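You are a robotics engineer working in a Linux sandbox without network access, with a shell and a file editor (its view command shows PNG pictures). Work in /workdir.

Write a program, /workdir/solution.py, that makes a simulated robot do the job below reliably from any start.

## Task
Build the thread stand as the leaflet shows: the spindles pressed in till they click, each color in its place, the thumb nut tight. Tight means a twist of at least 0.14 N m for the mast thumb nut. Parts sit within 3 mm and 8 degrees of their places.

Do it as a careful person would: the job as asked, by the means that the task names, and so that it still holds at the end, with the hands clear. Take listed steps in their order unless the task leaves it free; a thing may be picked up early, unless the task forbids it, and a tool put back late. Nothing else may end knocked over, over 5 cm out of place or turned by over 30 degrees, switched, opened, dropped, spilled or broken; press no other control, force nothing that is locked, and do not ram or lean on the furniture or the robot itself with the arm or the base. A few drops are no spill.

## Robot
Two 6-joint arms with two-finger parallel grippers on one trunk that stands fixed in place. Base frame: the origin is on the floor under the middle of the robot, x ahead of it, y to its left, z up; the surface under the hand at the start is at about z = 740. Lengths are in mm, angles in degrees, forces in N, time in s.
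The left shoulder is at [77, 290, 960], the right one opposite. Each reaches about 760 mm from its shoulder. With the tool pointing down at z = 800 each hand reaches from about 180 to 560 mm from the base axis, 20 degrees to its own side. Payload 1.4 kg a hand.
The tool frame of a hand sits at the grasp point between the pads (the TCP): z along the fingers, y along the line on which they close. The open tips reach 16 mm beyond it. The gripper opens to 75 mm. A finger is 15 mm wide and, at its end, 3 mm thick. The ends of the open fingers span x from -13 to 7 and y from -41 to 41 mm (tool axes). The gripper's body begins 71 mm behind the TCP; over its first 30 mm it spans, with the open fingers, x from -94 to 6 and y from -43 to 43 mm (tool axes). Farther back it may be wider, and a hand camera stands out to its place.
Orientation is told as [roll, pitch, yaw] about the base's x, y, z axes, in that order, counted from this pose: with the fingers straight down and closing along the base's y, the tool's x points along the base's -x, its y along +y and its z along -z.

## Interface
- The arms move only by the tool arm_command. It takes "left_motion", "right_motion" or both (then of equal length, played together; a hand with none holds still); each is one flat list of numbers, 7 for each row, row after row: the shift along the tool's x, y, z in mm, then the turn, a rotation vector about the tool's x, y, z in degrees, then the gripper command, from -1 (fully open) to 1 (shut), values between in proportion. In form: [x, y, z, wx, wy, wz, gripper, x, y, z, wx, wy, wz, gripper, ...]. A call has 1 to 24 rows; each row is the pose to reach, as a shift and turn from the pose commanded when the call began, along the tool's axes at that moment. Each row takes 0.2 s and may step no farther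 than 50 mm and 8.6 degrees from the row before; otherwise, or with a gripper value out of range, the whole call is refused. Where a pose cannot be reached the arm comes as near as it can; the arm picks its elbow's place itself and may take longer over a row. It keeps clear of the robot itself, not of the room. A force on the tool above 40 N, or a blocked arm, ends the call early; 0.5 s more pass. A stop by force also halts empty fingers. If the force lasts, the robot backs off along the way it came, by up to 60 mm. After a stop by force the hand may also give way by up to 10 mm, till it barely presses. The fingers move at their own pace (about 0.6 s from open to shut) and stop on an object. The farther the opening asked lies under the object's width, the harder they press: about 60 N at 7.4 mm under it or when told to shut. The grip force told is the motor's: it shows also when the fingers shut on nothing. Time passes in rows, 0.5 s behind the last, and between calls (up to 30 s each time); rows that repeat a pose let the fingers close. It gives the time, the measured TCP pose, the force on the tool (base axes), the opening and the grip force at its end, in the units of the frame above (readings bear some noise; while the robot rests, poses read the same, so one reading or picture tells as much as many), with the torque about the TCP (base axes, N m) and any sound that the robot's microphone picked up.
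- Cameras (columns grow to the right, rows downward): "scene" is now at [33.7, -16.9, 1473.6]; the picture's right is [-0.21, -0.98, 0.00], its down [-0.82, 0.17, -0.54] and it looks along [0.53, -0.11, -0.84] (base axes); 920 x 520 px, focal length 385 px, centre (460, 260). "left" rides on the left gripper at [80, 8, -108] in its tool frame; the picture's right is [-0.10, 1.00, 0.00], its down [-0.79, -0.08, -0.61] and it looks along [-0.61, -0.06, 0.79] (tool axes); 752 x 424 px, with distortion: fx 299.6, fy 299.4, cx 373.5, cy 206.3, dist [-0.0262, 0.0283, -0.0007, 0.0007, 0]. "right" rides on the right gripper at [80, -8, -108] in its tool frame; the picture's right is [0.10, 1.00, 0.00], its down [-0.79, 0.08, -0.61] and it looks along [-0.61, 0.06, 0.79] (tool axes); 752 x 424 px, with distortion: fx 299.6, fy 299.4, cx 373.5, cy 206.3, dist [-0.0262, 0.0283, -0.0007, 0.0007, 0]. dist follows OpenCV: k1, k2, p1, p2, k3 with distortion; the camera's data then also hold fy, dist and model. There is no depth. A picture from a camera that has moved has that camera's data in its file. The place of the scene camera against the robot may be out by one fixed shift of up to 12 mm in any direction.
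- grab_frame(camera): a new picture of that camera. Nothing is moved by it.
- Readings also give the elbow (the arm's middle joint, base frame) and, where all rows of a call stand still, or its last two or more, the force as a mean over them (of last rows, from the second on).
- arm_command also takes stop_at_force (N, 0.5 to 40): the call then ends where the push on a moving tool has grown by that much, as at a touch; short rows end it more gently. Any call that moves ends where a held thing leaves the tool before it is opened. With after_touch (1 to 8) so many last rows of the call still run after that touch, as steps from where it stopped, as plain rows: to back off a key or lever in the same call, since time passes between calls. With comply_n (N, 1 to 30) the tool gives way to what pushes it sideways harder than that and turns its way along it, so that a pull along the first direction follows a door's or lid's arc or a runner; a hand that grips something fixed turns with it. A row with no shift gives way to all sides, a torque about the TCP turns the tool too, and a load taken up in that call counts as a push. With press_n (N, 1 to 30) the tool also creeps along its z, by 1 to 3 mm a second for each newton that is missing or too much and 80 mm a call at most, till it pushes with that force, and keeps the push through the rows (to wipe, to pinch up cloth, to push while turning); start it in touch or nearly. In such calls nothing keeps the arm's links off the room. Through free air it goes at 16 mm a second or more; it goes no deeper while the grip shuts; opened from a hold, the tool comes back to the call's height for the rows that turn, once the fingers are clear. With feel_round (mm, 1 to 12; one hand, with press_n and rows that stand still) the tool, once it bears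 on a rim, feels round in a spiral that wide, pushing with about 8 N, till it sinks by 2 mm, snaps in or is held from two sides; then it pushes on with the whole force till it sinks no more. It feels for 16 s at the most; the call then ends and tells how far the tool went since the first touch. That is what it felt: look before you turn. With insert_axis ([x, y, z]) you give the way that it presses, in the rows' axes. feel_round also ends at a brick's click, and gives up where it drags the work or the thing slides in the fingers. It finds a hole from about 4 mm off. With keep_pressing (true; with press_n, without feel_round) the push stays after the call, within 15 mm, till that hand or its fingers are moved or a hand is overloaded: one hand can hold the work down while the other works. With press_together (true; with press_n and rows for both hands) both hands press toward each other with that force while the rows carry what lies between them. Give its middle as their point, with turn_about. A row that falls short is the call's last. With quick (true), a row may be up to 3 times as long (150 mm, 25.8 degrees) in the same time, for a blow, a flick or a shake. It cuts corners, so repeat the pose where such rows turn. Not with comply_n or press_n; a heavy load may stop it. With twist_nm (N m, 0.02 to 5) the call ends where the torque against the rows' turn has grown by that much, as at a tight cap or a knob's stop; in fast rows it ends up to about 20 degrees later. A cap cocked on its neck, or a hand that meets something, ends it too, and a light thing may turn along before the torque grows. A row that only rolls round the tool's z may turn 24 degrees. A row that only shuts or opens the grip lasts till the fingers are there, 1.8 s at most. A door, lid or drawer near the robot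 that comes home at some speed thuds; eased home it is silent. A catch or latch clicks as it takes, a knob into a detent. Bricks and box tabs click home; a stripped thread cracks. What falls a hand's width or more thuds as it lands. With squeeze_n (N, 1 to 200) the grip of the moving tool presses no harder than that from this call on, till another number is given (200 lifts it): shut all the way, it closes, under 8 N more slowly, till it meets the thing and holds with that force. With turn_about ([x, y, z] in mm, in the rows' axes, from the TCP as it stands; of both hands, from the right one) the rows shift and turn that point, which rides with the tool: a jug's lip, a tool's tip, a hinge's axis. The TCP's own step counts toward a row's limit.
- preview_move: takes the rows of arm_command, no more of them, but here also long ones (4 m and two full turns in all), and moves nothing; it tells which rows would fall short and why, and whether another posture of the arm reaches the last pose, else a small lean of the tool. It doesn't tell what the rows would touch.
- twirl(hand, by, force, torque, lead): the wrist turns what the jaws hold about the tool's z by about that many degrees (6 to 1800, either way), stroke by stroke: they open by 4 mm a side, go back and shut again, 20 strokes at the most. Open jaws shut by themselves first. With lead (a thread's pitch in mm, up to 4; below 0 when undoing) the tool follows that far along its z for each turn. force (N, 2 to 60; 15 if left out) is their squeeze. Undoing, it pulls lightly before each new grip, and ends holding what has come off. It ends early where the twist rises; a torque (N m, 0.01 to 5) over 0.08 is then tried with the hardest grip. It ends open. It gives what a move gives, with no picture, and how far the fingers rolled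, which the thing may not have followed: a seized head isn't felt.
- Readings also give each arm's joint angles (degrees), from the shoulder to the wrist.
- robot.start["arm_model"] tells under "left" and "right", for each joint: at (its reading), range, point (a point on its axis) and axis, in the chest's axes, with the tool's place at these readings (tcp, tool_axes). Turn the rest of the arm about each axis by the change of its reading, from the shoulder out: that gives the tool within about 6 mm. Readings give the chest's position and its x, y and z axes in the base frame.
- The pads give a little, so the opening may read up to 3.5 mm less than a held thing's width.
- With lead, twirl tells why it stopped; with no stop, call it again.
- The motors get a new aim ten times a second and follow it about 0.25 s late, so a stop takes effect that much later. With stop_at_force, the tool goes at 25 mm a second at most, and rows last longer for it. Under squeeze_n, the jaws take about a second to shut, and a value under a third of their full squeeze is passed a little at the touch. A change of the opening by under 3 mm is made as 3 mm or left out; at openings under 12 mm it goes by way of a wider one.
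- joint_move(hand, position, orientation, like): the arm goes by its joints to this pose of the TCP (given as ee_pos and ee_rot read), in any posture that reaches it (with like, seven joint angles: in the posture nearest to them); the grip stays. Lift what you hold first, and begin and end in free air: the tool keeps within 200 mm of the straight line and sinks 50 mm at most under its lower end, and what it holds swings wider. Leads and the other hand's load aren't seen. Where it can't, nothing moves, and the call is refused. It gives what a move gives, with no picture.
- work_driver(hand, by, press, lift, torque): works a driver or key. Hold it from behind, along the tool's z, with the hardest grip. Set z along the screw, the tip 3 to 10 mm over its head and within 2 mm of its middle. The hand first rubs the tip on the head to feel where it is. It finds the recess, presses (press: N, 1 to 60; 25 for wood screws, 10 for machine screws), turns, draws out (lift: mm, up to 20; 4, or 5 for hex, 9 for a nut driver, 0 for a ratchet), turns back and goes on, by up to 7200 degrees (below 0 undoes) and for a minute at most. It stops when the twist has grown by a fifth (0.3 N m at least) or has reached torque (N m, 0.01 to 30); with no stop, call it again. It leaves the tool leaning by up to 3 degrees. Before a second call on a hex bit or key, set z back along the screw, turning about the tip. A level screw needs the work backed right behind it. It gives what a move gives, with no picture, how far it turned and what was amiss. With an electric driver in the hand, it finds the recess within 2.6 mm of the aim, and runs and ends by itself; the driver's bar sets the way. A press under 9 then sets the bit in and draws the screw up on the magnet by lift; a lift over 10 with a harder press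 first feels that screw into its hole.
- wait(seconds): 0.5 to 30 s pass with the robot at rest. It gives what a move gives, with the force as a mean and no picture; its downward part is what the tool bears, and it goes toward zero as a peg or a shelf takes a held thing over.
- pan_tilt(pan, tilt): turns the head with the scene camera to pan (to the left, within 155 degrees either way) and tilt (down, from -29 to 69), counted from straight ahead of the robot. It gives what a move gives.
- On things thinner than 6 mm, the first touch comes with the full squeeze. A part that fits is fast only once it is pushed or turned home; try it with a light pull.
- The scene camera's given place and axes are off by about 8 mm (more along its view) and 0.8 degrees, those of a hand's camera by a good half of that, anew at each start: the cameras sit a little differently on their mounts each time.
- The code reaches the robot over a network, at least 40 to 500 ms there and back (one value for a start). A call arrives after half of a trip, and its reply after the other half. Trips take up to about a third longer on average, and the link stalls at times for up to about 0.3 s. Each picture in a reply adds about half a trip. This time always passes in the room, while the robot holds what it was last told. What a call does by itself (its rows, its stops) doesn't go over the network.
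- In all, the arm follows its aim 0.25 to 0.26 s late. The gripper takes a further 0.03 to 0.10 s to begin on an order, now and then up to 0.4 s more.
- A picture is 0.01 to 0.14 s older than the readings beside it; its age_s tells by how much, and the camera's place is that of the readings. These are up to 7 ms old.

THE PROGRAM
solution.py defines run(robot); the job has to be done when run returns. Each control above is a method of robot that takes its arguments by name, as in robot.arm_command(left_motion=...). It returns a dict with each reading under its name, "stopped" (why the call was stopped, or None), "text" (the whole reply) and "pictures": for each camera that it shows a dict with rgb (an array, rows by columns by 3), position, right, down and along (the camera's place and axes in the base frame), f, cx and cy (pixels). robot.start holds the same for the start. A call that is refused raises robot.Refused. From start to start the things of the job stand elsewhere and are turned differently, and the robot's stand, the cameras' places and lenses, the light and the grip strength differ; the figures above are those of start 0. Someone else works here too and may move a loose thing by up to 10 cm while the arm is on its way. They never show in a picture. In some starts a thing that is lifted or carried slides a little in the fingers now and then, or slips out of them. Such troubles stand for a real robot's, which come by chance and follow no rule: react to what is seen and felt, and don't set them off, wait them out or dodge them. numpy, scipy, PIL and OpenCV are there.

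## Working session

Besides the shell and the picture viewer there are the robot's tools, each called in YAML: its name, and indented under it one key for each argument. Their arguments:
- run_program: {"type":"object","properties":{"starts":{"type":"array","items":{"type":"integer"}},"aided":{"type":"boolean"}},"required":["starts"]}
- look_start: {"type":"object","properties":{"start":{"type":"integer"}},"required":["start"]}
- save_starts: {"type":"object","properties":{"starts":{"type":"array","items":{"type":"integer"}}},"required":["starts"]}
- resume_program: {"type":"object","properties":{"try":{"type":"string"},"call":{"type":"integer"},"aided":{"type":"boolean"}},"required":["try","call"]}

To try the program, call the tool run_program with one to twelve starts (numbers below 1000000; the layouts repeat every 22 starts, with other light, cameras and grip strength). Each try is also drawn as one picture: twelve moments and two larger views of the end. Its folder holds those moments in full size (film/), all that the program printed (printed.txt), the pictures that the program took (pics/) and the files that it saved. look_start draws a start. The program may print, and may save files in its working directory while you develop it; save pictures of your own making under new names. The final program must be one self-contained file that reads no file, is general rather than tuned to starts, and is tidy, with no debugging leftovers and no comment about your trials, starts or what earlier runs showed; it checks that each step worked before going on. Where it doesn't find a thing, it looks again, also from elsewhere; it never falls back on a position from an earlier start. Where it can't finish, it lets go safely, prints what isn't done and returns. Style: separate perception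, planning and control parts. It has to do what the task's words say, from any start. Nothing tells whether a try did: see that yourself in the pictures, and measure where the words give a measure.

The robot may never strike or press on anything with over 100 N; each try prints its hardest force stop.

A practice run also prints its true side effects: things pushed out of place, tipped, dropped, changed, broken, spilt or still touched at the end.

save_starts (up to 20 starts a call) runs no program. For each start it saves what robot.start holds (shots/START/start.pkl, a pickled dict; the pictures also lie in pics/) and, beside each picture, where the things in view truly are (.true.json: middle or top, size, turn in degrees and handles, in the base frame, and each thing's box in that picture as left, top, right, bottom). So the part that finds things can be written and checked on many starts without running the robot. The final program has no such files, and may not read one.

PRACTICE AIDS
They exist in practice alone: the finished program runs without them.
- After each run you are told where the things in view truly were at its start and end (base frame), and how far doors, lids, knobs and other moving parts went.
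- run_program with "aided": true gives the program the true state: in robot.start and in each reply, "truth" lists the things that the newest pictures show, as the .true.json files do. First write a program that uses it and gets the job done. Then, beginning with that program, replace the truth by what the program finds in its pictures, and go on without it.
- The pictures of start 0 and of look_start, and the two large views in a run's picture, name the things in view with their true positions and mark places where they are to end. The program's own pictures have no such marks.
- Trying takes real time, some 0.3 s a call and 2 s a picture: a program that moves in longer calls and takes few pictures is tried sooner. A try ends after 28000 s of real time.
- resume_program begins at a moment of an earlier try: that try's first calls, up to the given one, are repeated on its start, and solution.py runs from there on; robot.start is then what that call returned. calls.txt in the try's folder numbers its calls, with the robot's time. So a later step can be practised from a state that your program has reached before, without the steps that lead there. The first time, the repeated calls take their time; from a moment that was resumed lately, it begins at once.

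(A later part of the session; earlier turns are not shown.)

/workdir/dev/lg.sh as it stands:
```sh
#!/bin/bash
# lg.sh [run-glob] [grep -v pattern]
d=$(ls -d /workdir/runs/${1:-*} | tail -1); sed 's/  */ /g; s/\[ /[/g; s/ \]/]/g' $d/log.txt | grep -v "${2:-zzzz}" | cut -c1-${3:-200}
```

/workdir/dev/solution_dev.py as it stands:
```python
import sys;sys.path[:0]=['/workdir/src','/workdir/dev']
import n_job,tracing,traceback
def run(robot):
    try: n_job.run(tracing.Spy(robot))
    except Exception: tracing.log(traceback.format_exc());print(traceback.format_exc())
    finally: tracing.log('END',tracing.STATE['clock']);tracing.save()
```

```bash
cd /workdir; dev/lg.sh "026_start8" "look\|fit " 150 | head -120
```

```text
#496 base 0.7335963108357393 [-2.2 -0.07 0. 0. 0. 0.2]
#496 PLAN guide bar [122. -200. 12.] left final=True cost 4.4 az-30 tilt53 lean-20 hold az-30 tilt53 lean-20 to [36. 1. 201.]
#508 closed guide bar w 3.1 g 52.2 off [0.5 -0.7 0.9 -0. -0.2 0.1]
#516 measured 2 2 0.37
#516 line_up guide bar miss [0.5 4.1 -8. 0.2 -0.9 1.3] 
#520 measured 2 2 0.38
#520 line_up guide bar miss [0.2 0. -1. 0.2 -0.4 0.] 
#520 TRY (0, 0)
#521 bear off[-5.4 3.3 9.5 0.6 1.9 0.2] push[-0. 0.5 0.] F[0.3 -0.1 -0.2] w2.8
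#528 bear off[-1.1 0.6 7. -0. -0.2 -0.1] push[0. 0.1 -1.4] F[0.1 -0.1 0.5] w2.8
#529 bear off[-3.5 1.2 0.2 0.6 1.1 0.] push[-0. 0.4 -0.5] F[0.3 -0.3 0.9] w3.1
#530 slid off[-1. -1.1 0.1 -0.1 0.1 -0.2] push[0.8 -0.2 -0.7] F[0.2 -0.3 0.8] w2.8
#530 RESULT True mast[35.5 0. 115.] y0.0 t0 bar[4.5 -1. 204.] y-91.0 t1 base[-2.5 0. 20.] y-90.0 t0
#534 measured 2 1 2.98
#534 line_up guide bar miss [-0.4 2. 6.5 0.4 -1.5 0.7] 
#537 measured 2 2 0.37
#537 line_up guide bar miss [0.7 -0.6 0.8 0.7 -0.2 0.3] 
#541 TRY (1, 0)
#547 bear off[-5.2 2.1 7.7 0.7 1.7 0.] push[0.1 0.4 -0.3] F[0. -0.1 -0.3] w2.8
#553 bear off[-1.3 0.3 6.9 0.1 0.1 -0.] push[-0.1 0.5 -0.8] F[-0.7 0.8 0.2] w3.1
#554 bear off[-3.5 1.4 0.6 0.5 1.2 -0.] push[-0.1 0.6 0.1] F[0.9 0.6 -0.1] w3.1
#555 slid off[-1. -1. 0.2 -0.1 0.1 -0.2] push[0.9 -0.2 -0.7] F[-0.9 -0.3 0.2] w3.1
#555 RESULT True mast[35.5 0. 115.] y0.0 t0 bar[4.5 -1. 204.] y-90.0 t1 base[-2.5 0. 20.] y-90.0 t0
#559 measured 2 2 0.5
#559 line_up guide bar miss [1.9 1.7 6.6 -0.1 -0.9 0.1] 
#564 measured 2 2 0.5
#564 line_up guide bar miss [0.6 -0.1 -1.1 -0.2 0.7 0.2] 
#568 TRY (0, 1)
#571 bear off[1. -0.3 20.2 -0.3 -0.3 -0.1] push[-0.3 0.6 -1.4] F[-0.6 1.1 0.6] w2.8
#572 bear off[0.4 -1.1 20.3 -0.4 -0.4 -0.3] push[-0.5 1. -1.2] F[0.9 -1.9 2.3] w3.1
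#573 bear off[-5.9 3.7 8.2 0.6 2. -0.3] push[-0.1 0.6 -0.] F[0.2 0.1 -0.4] w2.8
#579 bear off[-0.9 -0.4 7.2 -0.1 -0. -0.1] push[-0.3 0.5 -0.8] F[0. -0.2 0.7] w2.8
#580 bear off[-4.3 1.5 1.3 0.7 1.2 0.1] push[0.4 0.4 -0.5] F[-1.7 1.4 -1.] w3.1
#581 slid off[-0.8 -2. -0. -0.1 0.2 -0.4] push[0.5 0. -0.5] F[-0.3 0. -0.3] w2.8
#581 RESULT True mast[36.5 0. 115.] y0.0 t0 bar[5.5 0. 204.] y-91.0 t0 base[-2.5 0. 20.] y-90.0 t0
#586 measured 2 1 2.98
#586 line_up guide bar miss [1.2 0.8 5.8 -0.1 -0.9 0.5] 
#590 measured 2 2 0.37
#590 line_up guide bar miss [-0.2 -0.7 1.1 0.1 -0. -0.1] 
#593 TRY (-1, 0)
#595 bear off[-4.8 2.1 12.6 0.4 0.9 -0.2] push[0.2 0.2 -0.5] F[0.4 0.1 0.3] w3.1
#599 bear off[-3. 1.6 0.1 0.7 1.4 0.1] push[0.3 0.1 -0.9] F[-1.4 -0.2 0.9] w2.8
#600 slid off[0.2 -1.3 -0.1 -0.2 0. -0.1] push[0.1 0.2 -0.2] F[-2.4 1.1 0.] w3.1
#600 RESULT True mast[35.5 0. 115.] y0.0 t0 bar[4.5 0. 204.] y-90.0 t1 base[-2.5 0. 20.] y-90.0 t0
#604 measured 2 1 2.98
#604 line_up guide bar miss [2.4 1.7 5.5 0.1 -1.1 0.2] 
#608 measured 2 2 0.37
#608 line_up guide bar miss [0.6 0.8 -0. 0.1 0.1 0.6] 
#610 TRY (0, -1)
#614 bear off[-6.2 2.8 7.6 0.7 1.8 0.1] push[0.3 0.1 -0.3] F[-0.2 -0.1 0.5] w2.8
#619 bear off[-4.2 2. 0.5 0.5 1.4 -0.] push[0.2 0.2 -0.4] F[-0.2 0.3 0.5] w3.1
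#620 slid off[-1.1 -0.4 0.5 -0. 0.2 -0.1] push[1.2 -0.4 -1.] F[0.2 -0.1 -0.5] w2.8
#620 RESULT True mast[36.5 0. 115.] y0.0 t0 bar[5.5 1. 204.] y-90.0 t1 base[-2.5 0. 20.] y-90.0 t0
#624 measured 2 2 0.5
#624 line_up guide bar miss [1.4 1.3 7. 0.5 -1. -0.1] 
#628 measured 2 2 0.5
#628 line_up guide bar miss [-0.5 -0. 0.1 -0.3 0.9 0.3] 
#629 TRY (0, 0)
#630 bear off[-6.4 2.2 9.5 0.7 1.3 -0.3] push[0.3 0.2 -0.1] F[-0.3 0.2 0.6] w3.1
#637 bear off[-0.9 -0.2 7.4 -0.1 -0.1 -0.] push[-0.2 0.5 -1.1] F[-0.2 -0.1 1.4] w2.8
#638 bear off[-2.7 1.4 0.5 0.4 1. 0.2] push[-0.6 0.8 0.1] F[-0.8 0. 1.] w2.8
#639 slid off[-0.6 -1.3 0. -0.1 0. -0.3] push[0.6 -0. -0.5] F[0.4 -0.2 0.2] w3.1
#639 RESULT True mast[36.5 0. 115.] y0.0 t0 bar[6.5 0. 204.] y-90.0 t1 base[-2.5 0. 20.] y-90.0 t0
#640 END 1112.7
```

```bash
cd /workdir; cp dev/solution_dev.py solution.py; cat > dev/sm.sh <<'E'
#!/bin/bash
# sm.sh NNN : summary of a batch
for d in /workdir/runs/$1_start*; do
echo "== $(basename $d): $(tail -1 $d/log.txt | cut -c1-40) | steps $(grep -c STEP $d/log.txt) taps $(grep -c ' bear' $d/log.txt) rubs $(grep -c ' rub ' $d/log.txt) staged $(grep -c set_down $d/log.txt) | $(cat $d/printed.txt | tail -3 | cut -c1-200)"
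grep "MISHAP\|moved?\|thud\|crack\|Error" $d/log.txt | sed 's/  */ /g; s/; the commanded pose is now the measured one//' | cut -c1-${2:-150} | head -${3:-8}
done
E
chmod +x dev/sm.sh
```

```text
(no output)
```

run_program:
  starts: [2,10,12,15,11,0,3,4,14,21]
  aided: true

```text
start 2: the program ran to its end; ended at 1706 s after 685 calls; force stops 0; side effects: none; picture: runs/027_start2/film.png
truly, at the start (base frame, mm): cone holder middle [472.0, 355.0, 765.0], turned -104.0 degrees; red thread cone middle [484.0, -203.0, 780.0], turned 100.0 degrees; yellow thread cone middle [483.0, -283.0, 780.0], turned 136.0 degrees; cone holder middle [702.0, 136.0, 754.0], turned -140.0 degrees; blue thread cone middle [351.0, 112.0, 769.0], turned 130.0 degrees; square mast middle [588.0, 215.0, 765.0], turned 44.0 degrees; guide bar middle [577.0, -170.0, 763.0], turned -90.0 degrees; wound bobbin middle [333.0, -46.0, 746.0], turned 22.0 degrees; spindle middle [423.0, 282.0, 797.0], turned -90.0 degrees; spindle middle [423.0, 240.0, 797.0], turned -90.0 degrees; spindle middle [423.0, 198.0, 797.0], turned -90.0 degrees; mast thumb nut middle [397.0, -180.0, 758.0], turned 94.0 degrees; thread stand base middle [455.0, 30.0, 771.0], turned -90.0 degrees; thread stand parts board middle [508.0, 30.0, 753.0], turned -90.0 degrees; yellow t-shirt middle [610.0, -456.0, 768.0], its own corners (two of the hem, then the upper outer ends) [[547.0, -438.0, 742.0], [575.0, -525.0, 742.0], [606.0, -552.0, 741.0], [566.0, -374.0, 741.0]], the middle of its top edge [709.0, -477.0, 742.0], 20% lying open
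truly, at the end (base frame, mm): cone holder middle [427.0, 31.0, 788.0], turned -143.0 degrees; red thread cone middle [427.0, 105.0, 807.0], turned 140.0 degrees; cone holder middle [427.0, 106.0, 788.0], turned -72.0 degrees; yellow thread cone middle [427.0, 30.0, 807.0], turned 166.0 degrees; cone holder middle [427.0, -44.0, 788.0], turned -159.0 degrees; blue thread cone middle [426.0, -44.0, 807.0], turned 121.0 degrees; square mast middle [491.0, 31.0, 866.0], turned -3.0 degrees; guide bar middle [461.0, 33.0, 955.0], turned -94.0 degrees; wound bobbin middle [491.0, -49.0, 779.0], turned -18.0 degrees; spindle middle [428.0, 106.0, 799.0], turned -121.0 degrees; spindle middle [427.0, 31.0, 799.0], turned -121.0 degrees; spindle middle [427.0, -44.0, 799.0], turned -121.0 degrees; mast thumb nut middle [491.0, 31.0, 966.0], turned 8.0 degrees; canning lid middle [530.0, 730.0, 951.0], turned -10.0 degrees; jar sealer middle [315.0, 830.0, 970.0], turned 0.0 degrees; new plum jam jar middle [530.0, 730.0, 896.0], turned -10.0 degrees
truly, parts that move: jar sealer head slides from 0 (shut) to 36 (open) mm: 0.2 at the start, 0.2 to 0.2 on the way, 0.2 at the end
The thread stand is built.

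start 10: the program ran to its end; ended at 1571 s after 782 calls; force stops 0; side effects: none; picture: runs/027_start10/film.png
truly, at the start (base frame, mm): cone holder middle [637.0, 333.0, 765.0], turned -169.0 degrees; red thread cone middle [499.0, -212.0, 780.0], turned -126.0 degrees; cone holder middle [492.0, 296.0, 765.0], turned 168.0 degrees; yellow thread cone middle [509.0, -437.0, 759.0], turned -2.0 degrees; cone holder middle [403.0, 292.0, 754.0], turned 158.0 degrees; blue thread cone middle [619.0, -345.0, 780.0], turned 5.0 degrees; square mast middle [638.0, 165.0, 765.0], turned 46.0 degrees; guide bar middle [627.0, -220.0, 763.0], turned -90.0 degrees; wound bobbin middle [381.0, -22.0, 746.0], turned -94.0 degrees; spindle middle [473.0, 232.0, 797.0], turned -90.0 degrees; spindle middle [473.0, 190.0, 797.0], turned -90.0 degrees; spindle middle [473.0, 148.0, 797.0], turned -90.0 degrees; mast thumb nut middle [532.0, -275.0, 758.0], turned 98.0 degrees; jar sealer middle [365.0, 780.0, 970.0], turned 0.0 degrees; canning lid middle [580.0, 680.0, 951.0], turned -10.0 degrees; new plum jam jar middle [580.0, 680.0, 896.0], turned -10.0 degrees
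truly, at the end (base frame, mm): cone holder middle [478.0, 55.0, 788.0], turned 151.0 degrees; red thread cone middle [478.0, 56.0, 807.0], turned -86.0 degrees; cone holder middle [477.0, -19.0, 788.0], turned 141.0 degrees; yellow thread cone middle [477.0, -19.0, 807.0], turned 158.0 degrees; cone holder middle [478.0, -94.0, 788.0], turned 107.0 degrees; blue thread cone middle [478.0, -94.0, 807.0], turned 37.0 degrees; square mast middle [542.0, -19.0, 866.0], turned -1.0 degrees; guide bar middle [511.0, -19.0, 955.0], turned -91.0 degrees; wound bobbin middle [542.0, -99.0, 779.0], turned -132.0 degrees; spindle middle [478.0, -19.0, 799.0], turned -111.0 degrees; spindle middle [478.0, -94.0, 799.0], turned -120.0 degrees; mast thumb nut middle [542.0, -19.0, 973.0], turned 127.0 degrees; jar sealer middle [365.0, 780.0, 970.0], turned 0.0 degrees; canning lid middle [580.0, 680.0, 951.0], turned -10.0 degrees
truly, parts that move: jar sealer head slides from 0 (shut) to 36 (open) mm: 0.2 at the start, 0.2 to 0.2 on the way, 0.2 at the end; jar sealer pump slides from 0 (shut) to 40 (open) mm: -0 at the start, -0 to -0 on the way, -0 at the end
Stopped: the thumb nut doesn't show on the mast. Not done: thumb nut.

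start 12: the program ran to its end; ended at 944 s after 440 calls; force stops 0; side effects: none; picture: runs/027_start12/film.png
truly, at the start (base frame, mm): cone holder middle [566.0, 285.0, 765.0], turned -12.0 degrees; red thread cone middle [377.0, 120.0, 769.0], turned -10.0 degrees; cone holder middle [531.0, 463.0, 754.0], turned 47.0 degrees; yellow thread cone middle [611.0, -264.0, 780.0], turned 107.0 degrees; cone holder middle [391.0, 372.0, 754.0], turned -38.0 degrees; blue thread cone middle [538.0, -266.0, 780.0], turned -72.0 degrees; square mast middle [638.0, 265.0, 765.0], turned 46.0 degrees; guide bar middle [627.0, -120.0, 763.0], turned -90.0 degrees; wound bobbin middle [628.0, 105.0, 757.0], turned -90.0 degrees; spindle middle [473.0, 332.0, 797.0], turned -90.0 degrees; spindle middle [473.0, 290.0, 797.0], turned -90.0 degrees; spindle middle [473.0, 248.0, 797.0], turned -90.0 degrees; mast thumb nut middle [430.0, -180.0, 758.0], turned -59.0 degrees; jar sealer head middle [320.0, 871.0, 1027.0], slid to 0.2 (shut 0.0, open 36.0); yellow t-shirt middle [660.0, -406.0, 768.0], its own corners (two of the hem, then the upper outer ends) [[597.0, -388.0, 742.0], [626.0, -475.0, 742.0], [656.0, -502.0, 741.0], [616.0, -324.0, 741.0]], the middle of its top edge [760.0, -427.0, 742.0], 20% lying open; jar sealer middle [365.0, 880.0, 970.0], turned 0.0 degrees
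truly, at the end (base frame, mm): cone holder middle [566.0, 285.0, 765.0], turned -12.0 degrees; red thread cone middle [377.0, 120.0, 769.0], turned -10.0 degrees; cone holder middle [740.0, 368.0, 754.0], turned -59.0 degrees; yellow thread cone middle [611.0, -264.0, 780.0], turned 107.0 degrees; cone holder middle [391.0, 372.0, 754.0], turned -38.0 degrees; blue thread cone middle [538.0, -266.0, 780.0], turned -72.0 degrees; square mast middle [541.0, 81.0, 866.0], turned 0.0 degrees; guide bar middle [627.0, -120.0, 763.0], turned -90.0 degrees; wound bobbin middle [541.0, 0.0, 779.0], turned -93.0 degrees; spindle middle [477.0, 156.0, 799.0], turned -110.0 degrees; spindle middle [477.0, 81.0, 799.0], turned -110.0 degrees; spindle middle [477.0, 6.0, 799.0], turned -119.0 degrees; mast thumb nut middle [430.0, -180.0, 758.0], turned -59.0 degrees
truly, parts that move: jar sealer head slides from 0 (shut) to 36 (open) mm: 0.2 at the start, 0.2 to 0.2 on the way, 0.2 at the end
Stopped: no hand can get at the cone holder. Not done: cone holders, cones, guide bar, thumb nut.

start 15: the program ran to its end; ended at 1038 s after 445 calls; force stops 0; side effects: none; picture: runs/027_start15/film.png
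truly, at the start (base frame, mm): cone holder middle [682.0, 164.0, 765.0], turned -101.0 degrees; red thread cone middle [375.0, -219.0, 769.0], turned -3.0 degrees; cone holder middle [434.0, 201.0, 765.0], turned -65.0 degrees; cone holder middle [558.0, 277.0, 754.0], turned -163.0 degrees; blue thread cone middle [381.0, -317.0, 769.0], turned -16.0 degrees; square mast middle [638.0, 64.0, 765.0], turned 45.0 degrees; guide bar middle [627.0, -320.0, 763.0], turned -90.0 degrees; wound bobbin middle [370.0, -69.0, 746.0], turned -37.0 degrees; spindle middle [473.0, 132.0, 797.0], turned -90.0 degrees; spindle middle [473.0, 90.0, 797.0], turned -90.0 degrees; spindle middle [473.0, 48.0, 797.0], turned -90.0 degrees; mast thumb nut middle [465.0, -319.0, 758.0], turned -148.0 degrees; jar sealer middle [365.0, 680.0, 970.0], turned 0.0 degrees; jar sealer pump middle [435.0, 700.0, 996.0], slid to -0.0 (shut 0.0, open 40.0); thread stand base middle [504.0, -120.0, 771.0], turned -90.0 degrees; canning lid middle [580.0, 580.0, 951.0], turned -10.0 degrees
truly, at the end (base frame, mm): cone holder middle [682.0, 164.0, 765.0], turned -101.0 degrees; red thread cone middle [375.0, -219.0, 769.0], turned -3.0 degrees; cone holder middle [434.0, 201.0, 765.0], turned -65.0 degrees; yellow thread cone middle [537.0, -307.0, 780.0], turned -20.0 degrees; cone holder middle [624.0, 282.0, 754.0], turned -162.0 degrees; blue thread cone middle [381.0, -317.0, 769.0], turned -16.0 degrees; square mast middle [593.0, -160.0, 757.0], turned 3.0 degrees; guide bar middle [635.0, -319.0, 763.0], turned -98.0 degrees; wound bobbin middle [543.0, -200.0, 779.0], turned -66.0 degrees; spindle middle [473.0, 132.0, 797.0], turned -90.0 degrees; spindle middle [473.0, 90.0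, 797.0], turned -90.0 degrees; spindle middle [473.0, 48.0, 797.0], turned -90.0 degrees; mast thumb nut middle [465.0, -319.0, 758.0], turned -148.0 degrees; jar sealer middle [365.0, 680.0, 970.0], turned 0.0 degrees; canning lid middle [580.0, 580.0, 951.0], turned -10.0 degrees; new plum jam jar middle [580.0, 580.0, 896.0], turned -10.0 degrees
truly, parts that move: jar sealer pump slides from 0 (shut) to 40 (open) mm: -0 at the start, -0 to -0 on the way, -0 at the end; jar sealer head slides from 0 (shut) to 36 (open) mm: 0.2 at the start, 0.2 to 0.2 on the way, 0.2 at the end
Stopped: the mast doesn't show anywhere. Not done: mast, spindles, cone holders, cones, guide bar, thumb nut.

start 11: the program did not end by itself; ended at 1465 s after 730 calls; force stops 0; side effects: none; picture: runs/027_start11/film.png
truly, at the start (base frame, mm): cone holder middle [566.0, 268.0, 765.0], turned 33.0 degrees; red thread cone middle [570.0, -309.0, 780.0], turned 59.0 degrees; cone holder middle [417.0, 263.0, 762.0], turned -17.0 degrees; yellow thread cone middle [507.0, -376.0, 769.0], turned -5.0 degrees; cone holder middle [473.0, 386.0, 765.0], turned 144.0 degrees; blue thread cone middle [474.0, -234.0, 780.0], turned 144.0 degrees; square mast middle [638.0, 214.0, 765.0], turned 44.0 degrees; guide bar middle [627.0, -170.0, 763.0], turned -90.0 degrees; wound bobbin middle [628.0, 55.0, 757.0], turned -90.0 degrees; spindle middle [473.0, 282.0, 797.0], turned -90.0 degrees; spindle middle [473.0, 240.0, 797.0], turned -90.0 degrees; spindle middle [473.0, 198.0, 797.0], turned -90.0 degrees; mast thumb nut middle [396.0, -28.0, 747.0], turned 95.0 degrees; thread stand base middle [505.0, 30.0, 771.0], turned -90.0 degrees; thread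 stand parts board middle [558.0, 30.0, 753.0], turned -90.0 degrees
truly, at the end (base frame, mm): red thread cone middle [478.0, 104.0, 807.0], turned 110.0 degrees; yellow thread cone middle [478.0, 31.0, 807.0], turned 35.0 degrees; cone holder middle [479.0, 104.0, 788.0], turned 115.0 degrees; blue thread cone middle [479.0, -45.0, 807.0], turned 174.0 degrees; square mast middle [542.0, 30.0, 866.0], turned 0.0 degrees; guide bar middle [512.0, 30.0, 955.0], turned -91.0 degrees; wound bobbin middle [543.0, -50.0, 779.0], turned -91.0 degrees; spindle middle [479.0, 105.0, 799.0], turned -120.0 degrees; spindle middle [479.0, 30.0, 799.0], turned -110.0 degrees; mast thumb nut middle [542.0, 30.0, 973.0], turned 85.0 degrees; thread stand base middle [504.0, 30.0, 771.0], turned -90.0 degrees; thread stand parts board middle [558.0, 30.0, 753.0], turned -90.0 degrees
truly, parts that move: jar sealer head slides from 0 (shut) to 36 (open) mm: 0.2 at the start, 0.2 to 0.2 on the way, 0.2 at the end

start 0: the program ran to its end; ended at 2816 s after 1116 calls; force stops 0; side effects: none; picture: runs/027_start0/film.png
truly, at the start (base frame, mm): cone holder middle [429.0, 156.0, 765.0], turned 86.0 degrees; red thread cone middle [458.0, -424.0, 780.0], turned -68.0 degrees; cone holder middle [594.0, 181.0, 765.0], turned 82.0 degrees; yellow thread cone middle [384.0, -219.0, 769.0], turned 152.0 degrees; cone holder middle [729.0, 49.0, 754.0], turned -88.0 degrees; blue thread cone middle [490.0, -502.0, 769.0], turned -67.0 degrees; square mast middle [638.0, 64.0, 765.0], turned 44.0 degrees; guide bar middle [627.0, -320.0, 763.0], turned -90.0 degrees; wound bobbin middle [628.0, -95.0, 757.0], turned -90.0 degrees; spindle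 middle [473.0, 132.0, 797.0], turned -90.0 degrees; spindle middle [473.0, 90.0, 797.0], turned -90.0 degrees; spindle middle [473.0, 48.0, 797.0], turned -90.0 degrees; mast thumb nut middle [533.0, -355.0, 758.0], turned -138.0 degrees; thread stand base middle [504.0, -120.0, 771.0], turned -90.0 degrees; thread stand parts board middle [558.0, -120.0, 753.0], turned -90.0 degrees
truly, at the end (base frame, mm): cone holder middle [429.0, 156.0, 765.0], turned 86.0 degrees; red thread cone middle [458.0, -424.0, 780.0], turned -68.0 degrees; cone holder middle [594.0, 181.0, 765.0], turned 82.0 degrees; yellow thread cone middle [375.0, -320.0, 769.0], turned 142.0 degrees; cone holder middle [729.0, 49.0, 754.0], turned -88.0 degrees; blue thread cone middle [490.0, -502.0, 769.0], turned -67.0 degrees; square mast middle [542.0, -120.0, 866.0], turned -90.0 degrees; guide bar middle [627.0, -320.0, 763.0], turned -90.0 degrees; wound bobbin middle [541.0, -200.0, 779.0], turned -99.0 degrees; spindle middle [478.0, -45.0, 799.0], turned -110.0 degrees; spindle middle [478.0, -120.0, 799.0], turned -100.0 degrees; spindle middle [477.0, -195.0, 799.0], turned -122.0 degrees; mast thumb nut middle [533.0, -355.0, 758.0], turned -138.0 degrees; jar sealer head middle [320.0, 671.0, 1027.0], slid to 0.2 (shut 0.0, open 36.0); jar sealer middle [365.0, 680.0, 970.0], turned 0.0 degrees; jar sealer pump middle [435.0, 700.0, 996.0], slid to -0.0 (shut 0.0, open 40.0)
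truly, parts that move: jar sealer head slides from 0 (shut) to 36 (open) mm: 0.2 at the start, 0.2 to 0.2 on the way, 0.2 at the end; jar sealer pump slides from 0 (shut) to 40 (open) mm: -0 at the start, -0 to -0 on the way, -0 at the end
Stopped: the cone holder doesn't show anywhere. Not done: cone holders, cones, guide bar, thumb nut.

start 3: the program ran to its end; ended at 600 s after 277 calls; force stops 0; side effects: wj foot tipped; picture: runs/027_start3/film.png
truly, at the start (base frame, mm): cone holder middle [574.0, 167.0, 765.0], turned -166.0 degrees; red thread cone middle [412.0, -530.0, 759.0], turned -19.0 degrees; cone holder middle [700.0, 81.0, 761.0], turned 17.0 degrees; yellow thread cone middle [404.0, -294.0, 774.0], turned -128.0 degrees; cone holder middle [430.0, 168.0, 765.0], turned 176.0 degrees; blue thread cone middle [620.0, -172.0, 780.0], turned -37.0 degrees; square mast middle [638.0, 64.0, 765.0], turned 46.0 degrees; guide bar middle [627.0, -320.0, 763.0], turned -90.0 degrees; wound bobbin middle [371.0, -134.0, 746.0], turned -37.0 degrees; spindle middle [473.0, 132.0, 797.0], turned -90.0 degrees; spindle middle [473.0, 90.0, 797.0], turned -90.0 degrees; spindle middle [473.0, 48.0, 797.0], turned -90.0 degrees; mast thumb nut middle [551.0, -337.0, 758.0], turned -89.0 degrees; thread stand base middle [504.0, -120.0, 771.0], turned -90.0 degrees; thread stand parts board middle [558.0, -120.0, 753.0], turned -90.0 degrees
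truly, at the end (base frame, mm): cone holder middle [574.0, 167.0, 765.0], turned -166.0 degrees; red thread cone middle [412.0, -530.0, 759.0], turned -19.0 degrees; cone holder middle [465.0, 340.0, 754.0], turned 33.0 degrees; yellow thread cone middle [394.0, -352.0, 769.0], turned -59.0 degrees; cone holder middle [430.0, 168.0, 765.0], turned 176.0 degrees; blue thread cone middle [620.0, -172.0, 780.0], turned -37.0 degrees; square mast middle [386.0, -162.0, 757.0], turned -44.0 degrees; guide bar middle [627.0, -320.0, 763.0], turned -90.0 degrees; wound bobbin middle [385.0, -279.0, 757.0], turned -43.0 degrees; spindle middle [473.0, 132.0, 797.0], turned -90.0 degrees; spindle middle [473.0, 90.0, 797.0], turned -90.0 degrees; spindle middle [473.0, 48.0, 797.0], turned -90.0 degrees; mast thumb nut middle [551.0, -337.0, 758.0], turned -89.0 degrees; jar sealer head middle [320.0, 671.0, 1027.0], slid to 0.2 (shut 0.0, open 36.0); thread stand base middle [321.0, -230.0, 796.0], turned -43.0 degrees; jar sealer middle [365.0, 680.0, 970.0], turned 0.0 degrees
truly, parts that move: jar sealer head slides from 0 (shut) to 36 (open) mm: 0.2 at the start, 0.2 to 0.2 on the way, 0.2 at the end; jar sealer pump slides from 0 (shut) to 40 (open) mm: -0 at the start, -0 to -0 on the way, -0 at the end
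Stopped: the base doesn't show. Not done: mast, spindles, cone holders, cones, guide bar, thumb nut.

start 4: the program ran to its end; ended at 1975 s after 809 calls; force stops 0; side effects: none; picture: runs/027_start4/film.png
truly, at the start (base frame, mm): cone holder middle [413.0, 189.0, 761.0], turned 109.0 degrees; red thread cone middle [377.0, -208.0, 769.0], turned 121.0 degrees; cone holder middle [566.0, 208.0, 765.0], turned -52.0 degrees; yellow thread cone middle [491.0, -327.0, 780.0], turned -2.0 degrees; cone holder middle [523.0, 39.0, 765.0], turned 88.0 degrees; blue thread cone middle [378.0, -430.0, 759.0], turned -80.0 degrees; square mast middle [638.0, 64.0, 765.0], turned 44.0 degrees; guide bar middle [627.0, -320.0, 763.0], turned -90.0 degrees; spindle middle [473.0, 132.0, 797.0], turned -90.0 degrees; spindle middle [473.0, 90.0, 797.0], turned -90.0 degrees; spindle middle [473.0, 48.0, 797.0], turned -90.0 degrees; mast thumb nut middle [419.0, -296.0, 753.0], turned 167.0 degrees; thread stand base middle [504.0, -120.0, 771.0], turned -90.0 degrees; jar sealer middle [365.0, 680.0, 970.0], turned 0.0 degrees; thread stand parts board middle [558.0, -120.0, 753.0], turned -90.0 degrees; jar sealer pump middle [435.0, 700.0, 996.0], slid to -0.0 (shut 0.0, open 40.0)
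truly, at the end (base frame, mm): cone holder middle [478.0, -120.0, 788.0], turned 85.0 degrees; red thread cone middle [478.0, -44.0, 807.0], turned 140.0 degrees; cone holder middle [478.0, -45.0, 788.0], turned -82.0 degrees; yellow thread cone middle [477.0, -120.0, 807.0], turned 18.0 degrees; cone holder middle [478.0, -195.0, 788.0], turned 68.0 degrees; blue thread cone middle [478.0, -196.0, 807.0], turned 66.0 degrees; square mast middle [542.0, -120.0, 866.0], turned -93.0 degrees; guide bar middle [512.0, -119.0, 955.0], turned -92.0 degrees; wound bobbin middle [542.0, -200.0, 779.0], turned -46.0 degrees; spindle middle [478.0, -45.0, 799.0], turned -121.0 degrees; spindle middle [478.0, -120.0, 799.0], turned -90.0 degrees; spindle middle [478.0, -195.0, 799.0], turned -119.0 degrees; mast thumb nut middle [542.0, -120.0, 966.0], turned 126.0 degrees; jar sealer head middle [320.0, 671.0, 1027.0], slid to 0.2 (shut 0.0, open 36.0); jar sealer middle [365.0, 680.0, 970.0], turned 0.0 degrees; canning lid middle [580.0, 580.0, 951.0], turned -10.0 degrees
truly, parts that move: jar sealer pump slides from 0 (shut) to 40 (open) mm: -0 at the start, -0 to -0 on the way, -0 at the end; jar sealer head slides from 0 (shut) to 36 (open) mm: 0.2 at the start, 0.2 to 0.2 on the way, 0.2 at the end
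The thread stand is built.

start 14: the program ran to its end; ended at 2036 s after 802 calls; force stops 0; side effects: none; picture: runs/027_start14/film.png
truly, at the start (base frame, mm): cone holder middle [519.0, 179.0, 765.0], turned 6.0 degrees; red thread cone middle [531.0, -505.0, 774.0], turned 171.0 degrees; cone holder middle [698.0, 59.0, 762.0], turned 148.0 degrees; yellow thread cone middle [481.0, -272.0, 780.0], turned -172.0 degrees; cone holder middle [563.0, 103.0, 765.0], turned 12.0 degrees; blue thread cone middle [398.0, -271.0, 769.0], turned -174.0 degrees; square mast middle [638.0, 64.0, 765.0], turned 45.0 degrees; guide bar middle [627.0, -320.0, 763.0], turned -90.0 degrees; wound bobbin middle [375.0, -192.0, 746.0], turned -2.0 degrees; spindle middle [473.0, 132.0, 797.0], turned -90.0 degrees; spindle middle [473.0, 90.0, 797.0], turned -90.0 degrees; spindle middle [473.0, 48.0, 797.0], turned -90.0 degrees; mast thumb nut middle [414.0, -404.0, 754.0], turned 93.0 degrees; jar sealer head middle [320.0, 671.0, 1027.0], slid to 0.2 (shut 0.0, open 36.0); jar sealer middle [365.0, 680.0, 970.0], turned 0.0 degrees; jar sealer pump middle [435.0, 700.0, 996.0], slid to -0.0 (shut 0.0, open 40.0)
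truly, at the end (base frame, mm): cone holder middle [478.0, -120.0, 788.0], turned -1.0 degrees; red thread cone middle [477.0, -45.0, 807.0], turned -110.0 degrees; cone holder middle [478.0, -45.0, 788.0], turned 118.0 degrees; yellow thread cone middle [478.0, -120.0, 807.0], turned -162.0 degrees; cone holder middle [477.0, -195.0, 788.0], turned -21.0 degrees; blue thread cone middle [478.0, -194.0, 807.0], turned -164.0 degrees; square mast middle [542.0, -121.0, 866.0], turned -91.0 degrees; guide bar middle [511.0, -120.0, 955.0], turned -91.0 degrees; wound bobbin middle [541.0, -200.0, 779.0], turned -3.0 degrees; spindle middle [478.0, -45.0, 799.0], turned -121.0 degrees; spindle middle [478.0, -120.0, 799.0], turned -99.0 degrees; spindle middle [477.0, -195.0, 799.0], turned -121.0 degrees; mast thumb nut middle [542.0, -121.0, 973.0], turned -7.0 degrees; jar sealer head middle [320.0, 671.0, 1027.0], slid to 0.2 (shut 0.0, open 36.0); jar sealer middle [365.0, 680.0, 970.0], turned 0.0 degrees; jar sealer pump middle [435.0, 700.0, 996.0], slid to -0.0 (shut 0.0, open 40.0)
truly, parts that move: jar sealer head slides from 0 (shut) to 36 (open) mm: 0.2 at the start, 0.2 to 0.2 on the way, 0.2 at the end; jar sealer pump slides from 0 (shut) to 40 (open) mm: -0 at the start, -0 to -0 on the way, -0 at the end
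Stopped: the thumb nut doesn't show on the mast. Not done: thumb nut.

start 21: the program ran to its end; ended at 1984 s after 838 calls; force stops 0; side effects: none; picture: runs/027_start21/film.png
truly, at the start (base frame, mm): cone holder middle [705.0, 193.0, 760.0], turned 0.0 degrees; red thread cone middle [371.0, -291.0, 759.0], turned 69.0 degrees; cone holder middle [561.0, 269.0, 765.0], turned -134.0 degrees; yellow thread cone middle [380.0, -228.0, 759.0], turned 74.0 degrees; cone holder middle [748.0, -134.0, 754.0], turned 38.0 degrees; blue thread cone middle [464.0, -476.0, 769.0], turned 166.0 degrees; square mast middle [638.0, 115.0, 765.0], turned 46.0 degrees; guide bar middle [627.0, -270.0, 763.0], turned -90.0 degrees; wound bobbin middle [362.0, -196.0, 746.0], turned -42.0 degrees; spindle middle [473.0, 182.0, 797.0], turned -90.0 degrees; spindle middle [473.0, 140.0, 797.0], turned -90.0 degrees; spindle middle [473.0, 98.0, 797.0], turned -90.0 degrees; mast thumb nut middle [383.0, 19.0, 747.0], turned -62.0 degrees; thread stand base middle [504.0, -70.0, 771.0], turned -90.0 degrees; thread stand parts board middle [558.0, -70.0, 753.0], turned -90.0 degrees
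truly, at the end (base frame, mm): cone holder middle [478.0, -69.0, 788.0], turned -17.0 degrees; red thread cone middle [479.0, 6.0, 807.0], turned 35.0 degrees; cone holder middle [479.0, 5.0, 788.0], turned -167.0 degrees; yellow thread cone middle [479.0, -68.0, 807.0], turned 24.0 degrees; cone holder middle [478.0, -145.0, 788.0], turned 20.0 degrees; blue thread cone middle [478.0, -145.0, 807.0], turned -155.0 degrees; square mast middle [542.0, -70.0, 866.0], turned 0.0 degrees; guide bar middle [512.0, -70.0, 955.0], turned -90.0 degrees; wound bobbin middle [542.0, -150.0, 779.0], turned -132.0 degrees; spindle middle [478.0, -70.0, 799.0], turned -97.0 degrees; spindle middle [478.0, -145.0, 799.0], turned -121.0 degrees; mast thumb nut middle [542.0, -70.0, 973.0], turned -91.0 degrees; jar sealer head middle [320.0, 721.0, 1027.0], slid to 0.2 (shut 0.0, open 36.0); jar sealer middle [365.0, 730.0, 970.0], turned 0.0 degrees; jar sealer pump middle [435.0, 750.0, 996.0], slid to -0.0 (shut 0.0, open 40.0); canning lid middle [580.0, 630.0, 951.0], turned -10.0 degrees
truly, parts that move: jar sealer head slides from 0 (shut) to 36 (open) mm: 0.2 at the start, 0.2 to 0.2 on the way, 0.2 at the end; jar sealer pump slides from 0 (shut) to 40 (open) mm: -0 at the start, -0 to -0 on the way, -0 at the end
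Stopped: the thumb nut doesn't show on the mast. Not done: thumb nut.
```

```bash
cd /workdir; dev/sm.sh 027 170 7
```

```text
== 027_start0: #1116 END 2815.5 | steps 6 taps 8 rubs 4 staged 1 | Stopped: the cone holder doesn't show anywhere. Not done: cone holders, cones, guide bar, thumb nut.
#122 MISHAP the mast doesn't show in the hand @ __init__ < see_held < take < fetch < install
#135 MISHAP the mast doesn't show in the hand @ __init__ < measure_held < line_up < put_in < install
#187 MISHAP the mast sticks on its way in @ put_in < install
#353 MISHAP no hand can get at the cone holder @ make_room < fetch < install
#438 MISHAP the cone holder doesn't show anywhere @ search_for < make_sure_of < fetch < install
#500 MISHAP the cone holder isn't where it was @ take < fetch < install
#504 moved? yellow cone
== 027_start10: #782 END 1571.1 | steps 22 taps 15 rubs 1 staged 1 | Stopped: the thumb nut doesn't show on the mast. Not done: thumb nut.
#314 MISHAP the cone holder doesn't show in the hand @ __init__ < see_held < take < fetch < install
#318 MISHAP the cone holder doesn't show in the hand @ __init__ < measure_held < line_up < put_in < install
#667 MISHAP the thumb nut doesn't show on the mast @ look < approach < fasten
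#682 MISHAP the thumb nut doesn't show on the mast @ look < approach < fasten
#696 MISHAP the thumb nut doesn't show on the mast @ look < approach < fasten
#710 MISHAP the thumb nut doesn't show on the mast @ look < approach < fasten
#724 MISHAP the thumb nut doesn't show on the mast @ look < approach < fasten
== 027_start11: #730 STEP nut on clock 1464.5 real 2040  | steps 21 taps 19 rubs 0 staged 0 | 
#150 moved? cone holder
#630 MISHAP the thumb nut doesn't show on the mast @ look < approach < fasten
#645 MISHAP the thumb nut doesn't show on the mast @ look < approach < fasten
#660 MISHAP the thumb nut doesn't show on the mast @ look < approach < fasten
#675 MISHAP the thumb nut doesn't show on the mast @ look < approach < fasten
#690 MISHAP the thumb nut doesn't show on the mast @ look < approach < fasten
#705 MISHAP the thumb nut doesn't show on the mast @ look < approach < fasten
== 027_start12: #440 END 943.9 | steps 6 taps 6 rubs 0 staged 0 | Stopped: no hand can get at the cone holder. Not done: cone holders, cones, guide bar, thumb nut.
#273 ! arm_command heard: thud stopped in row 14 (left hand): the held thing left the tool
#275 MISHAP the cone holder slipped out of the left hand @ check_hold < play < must_play < follow < travel < carry_over < line_up < put_in < install
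#285 MISHAP no hand can get at the cone holder @ make_room < fetch < install
#296 MISHAP no hand can get at the cone holder @ make_room < fetch < install
#307 MISHAP no hand can get at the cone holder @ make_room < fetch < install
#318 MISHAP no hand can get at the cone holder @ make_room < fetch < install
#329 MISHAP no hand can get at the cone holder @ make_room < fetch < install
== 027_start14: #802 END 2035.9 | steps 22 taps 30 rubs 2 staged 2 | Stopped: the thumb nut doesn't show on the mast. Not done: thumb nut.
#77 moved? thumb nut
#95 MISHAP the cone holder doesn't show in the hand @ __init__ < see_held < take < move_aside
#107 moved? cone holder
#688 MISHAP the thumb nut doesn't show on the mast @ look < approach < fasten
#702 MISHAP the thumb nut doesn't show on the mast @ look < approach < fasten
#716 MISHAP the thumb nut doesn't show on the mast @ look < approach < fasten
#730 MISHAP the thumb nut doesn't show on the mast @ look < approach < fasten
== 027_start15: #445 END 1038.4 | steps 2 taps 2 rubs 1 staged 0 | Stopped: the mast doesn't show anywhere. Not done: mast, spindles, cone holders, cones, guide bar, thumb nut.
#72 moved? cone holder
#127 MISHAP the mast doesn't show in the hand @ __init__ < see_held < take < fetch < install
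#181 MISHAP the mast doesn't sit in its place @ install
#187 moved? guide bar
#206 MISHAP no hand can get at the mast @ make_room < fetch < install
#231 MISHAP no hand can get at the mast @ make_room < fetch < install
#268 MISHAP no hand can get at the mast @ make_room < fetch < install
== 027_start2: #685 END 1705.8 | steps 15 taps 16 rubs 1 staged 0 | The thread stand is built.
== 027_start21: #838 END 1983.9 | steps 22 taps 11 rubs 5 staged 4 | Stopped: the thumb nut doesn't show on the mast. Not done: thumb nut.
#74 MISHAP the cone holder doesn't show in the hand @ __init__ < see_held < take < move_aside
#87 moved? cone holder
#548 MISHAP the right arm was stopped: stopped in row 11 (right hand): the held thing left the tool @ must_play < nudge < correct < shift < take < fetch < install
#562 MISHAP the blue cone doesn't show in the hand @ __init__ < measure_held < line_up < put_in < install
#724 MISHAP the thumb nut doesn't show on the mast @ look < approach < fasten
#738 MISHAP the thumb nut doesn't show on the mast @ look < approach < fasten
#752 MISHAP the thumb nut doesn't show on the mast @ look < approach < fasten
== 027_start3: #277 END 599.8 | steps 2 taps 5 rubs 4 staged 2 | Stopped: the base doesn't show. Not done: mast, spindles, cone holders, cones, guide bar, thumb nut.
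#80 moved? cone holder
#175 MISHAP the stand isn't where it was @ measure_held < line_up < put_in < install
#217 MISHAP the mast sticks on its way in @ put_in < install
#231 MISHAP the mast slipped out of the left hand @ check_hold < play < must_play < nudge < correct < settle < set_down < put_aside < recover
#240 MISHAP the base doesn't show @ take_stock < install
#247 MISHAP the base doesn't show @ take_stock < install
#254 MISHAP the base doesn't show @ take_stock < install
== 027_start4: #809 END 1975.3 | steps 15 taps 23 rubs 5 staged 2 | The thread stand is built.
#54 moved? cone holder
#82 moved? thumb nut
#174 MISHAP the mast sticks on its way in @ put_in < install
```

```bash
cd /workdir && wc -l src/*.py && ls dev && cat dev/solution_dev.py && cat dev/sm.sh dev/lg.sh && ls runs | tail -15
```

```text
   141 src/a_geometry.py
    61 src/b_kinematics.py
   132 src/c_shapes.py
   228 src/c_things.py
   277 src/d_fitting.py
   111 src/e_calibration.py
   103 src/f_world.py
   290 src/g_planning.py
   217 src/h_control.py
   239 src/i_survey.py
   277 src/j_sight.py
   141 src/k_handling.py
   167 src/l_finding.py
   223 src/m_fitting_in.py
   186 src/n_job.py
  2793 total
__pycache__
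aided.py
ba0.py
build.py
cal.py
cal0.pkl
cal1.pkl
cal2.py
cal3.py
cal4.py
cal5.py
cal6.py
cp.py
ctl.py
dbg.py
dims.py
dims2.py
ed.py
fake.py
fingers.py
fr.py
kin.py
lab.py
lg.sh
mont.py
offline.py
ov.py
rec_test.py
sm.sh
solution_dev.py
st.py
sv.py
t.py
tracing.py
vis.py
import sys;sys.path[:0]=['/workdir/src','/workdir/dev']
import n_job,tracing,traceback
def run(robot):
    try: n_job.run(tracing.Spy(robot))
    except Exception: tracing.log(traceback.format_exc());print(traceback.format_exc())
    finally: tracing.log('END',tracing.STATE['clock']);tracing.save()
#!/bin/bash
# sm.sh NNN : summary of a batch
for d in /workdir/runs/$1_start*; do
echo "== $(basename $d): $(tail -1 $d/log.txt | cut -c1-40) | steps $(grep -c STEP $d/log.txt) taps $(grep -c ' bear' $d/log.txt) rubs $(grep -c ' rub ' $d/log.txt) staged $(grep -c set_down $d/log.txt) | $(cat $d/printed.txt | tail -3 | cut -c1-200)"
grep "MISHAP\|moved?\|thud\|crack\|Error" $d/log.txt | sed 's/  */ /g; s/; the commanded pose is now the measured one//' | cut -c1-${2:-150} | head -${3:-8}
done
#!/bin/bash
# lg.sh [run-glob] [grep -v pattern]
d=$(ls -d /workdir/runs/${1:-*} | tail -1); sed 's/  */ /g; s/\[ /[/g; s/ \]/]/g' $d/log.txt | grep -v "${2:-zzzz}" | cut -c1-${3:-200}
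024_start2
024_start8
025_start2
025_start8
026_start8
027_start0
027_start10
027_start11
027_start12
027_start14
027_start15
027_start2
027_start21
027_start3
027_start4
```

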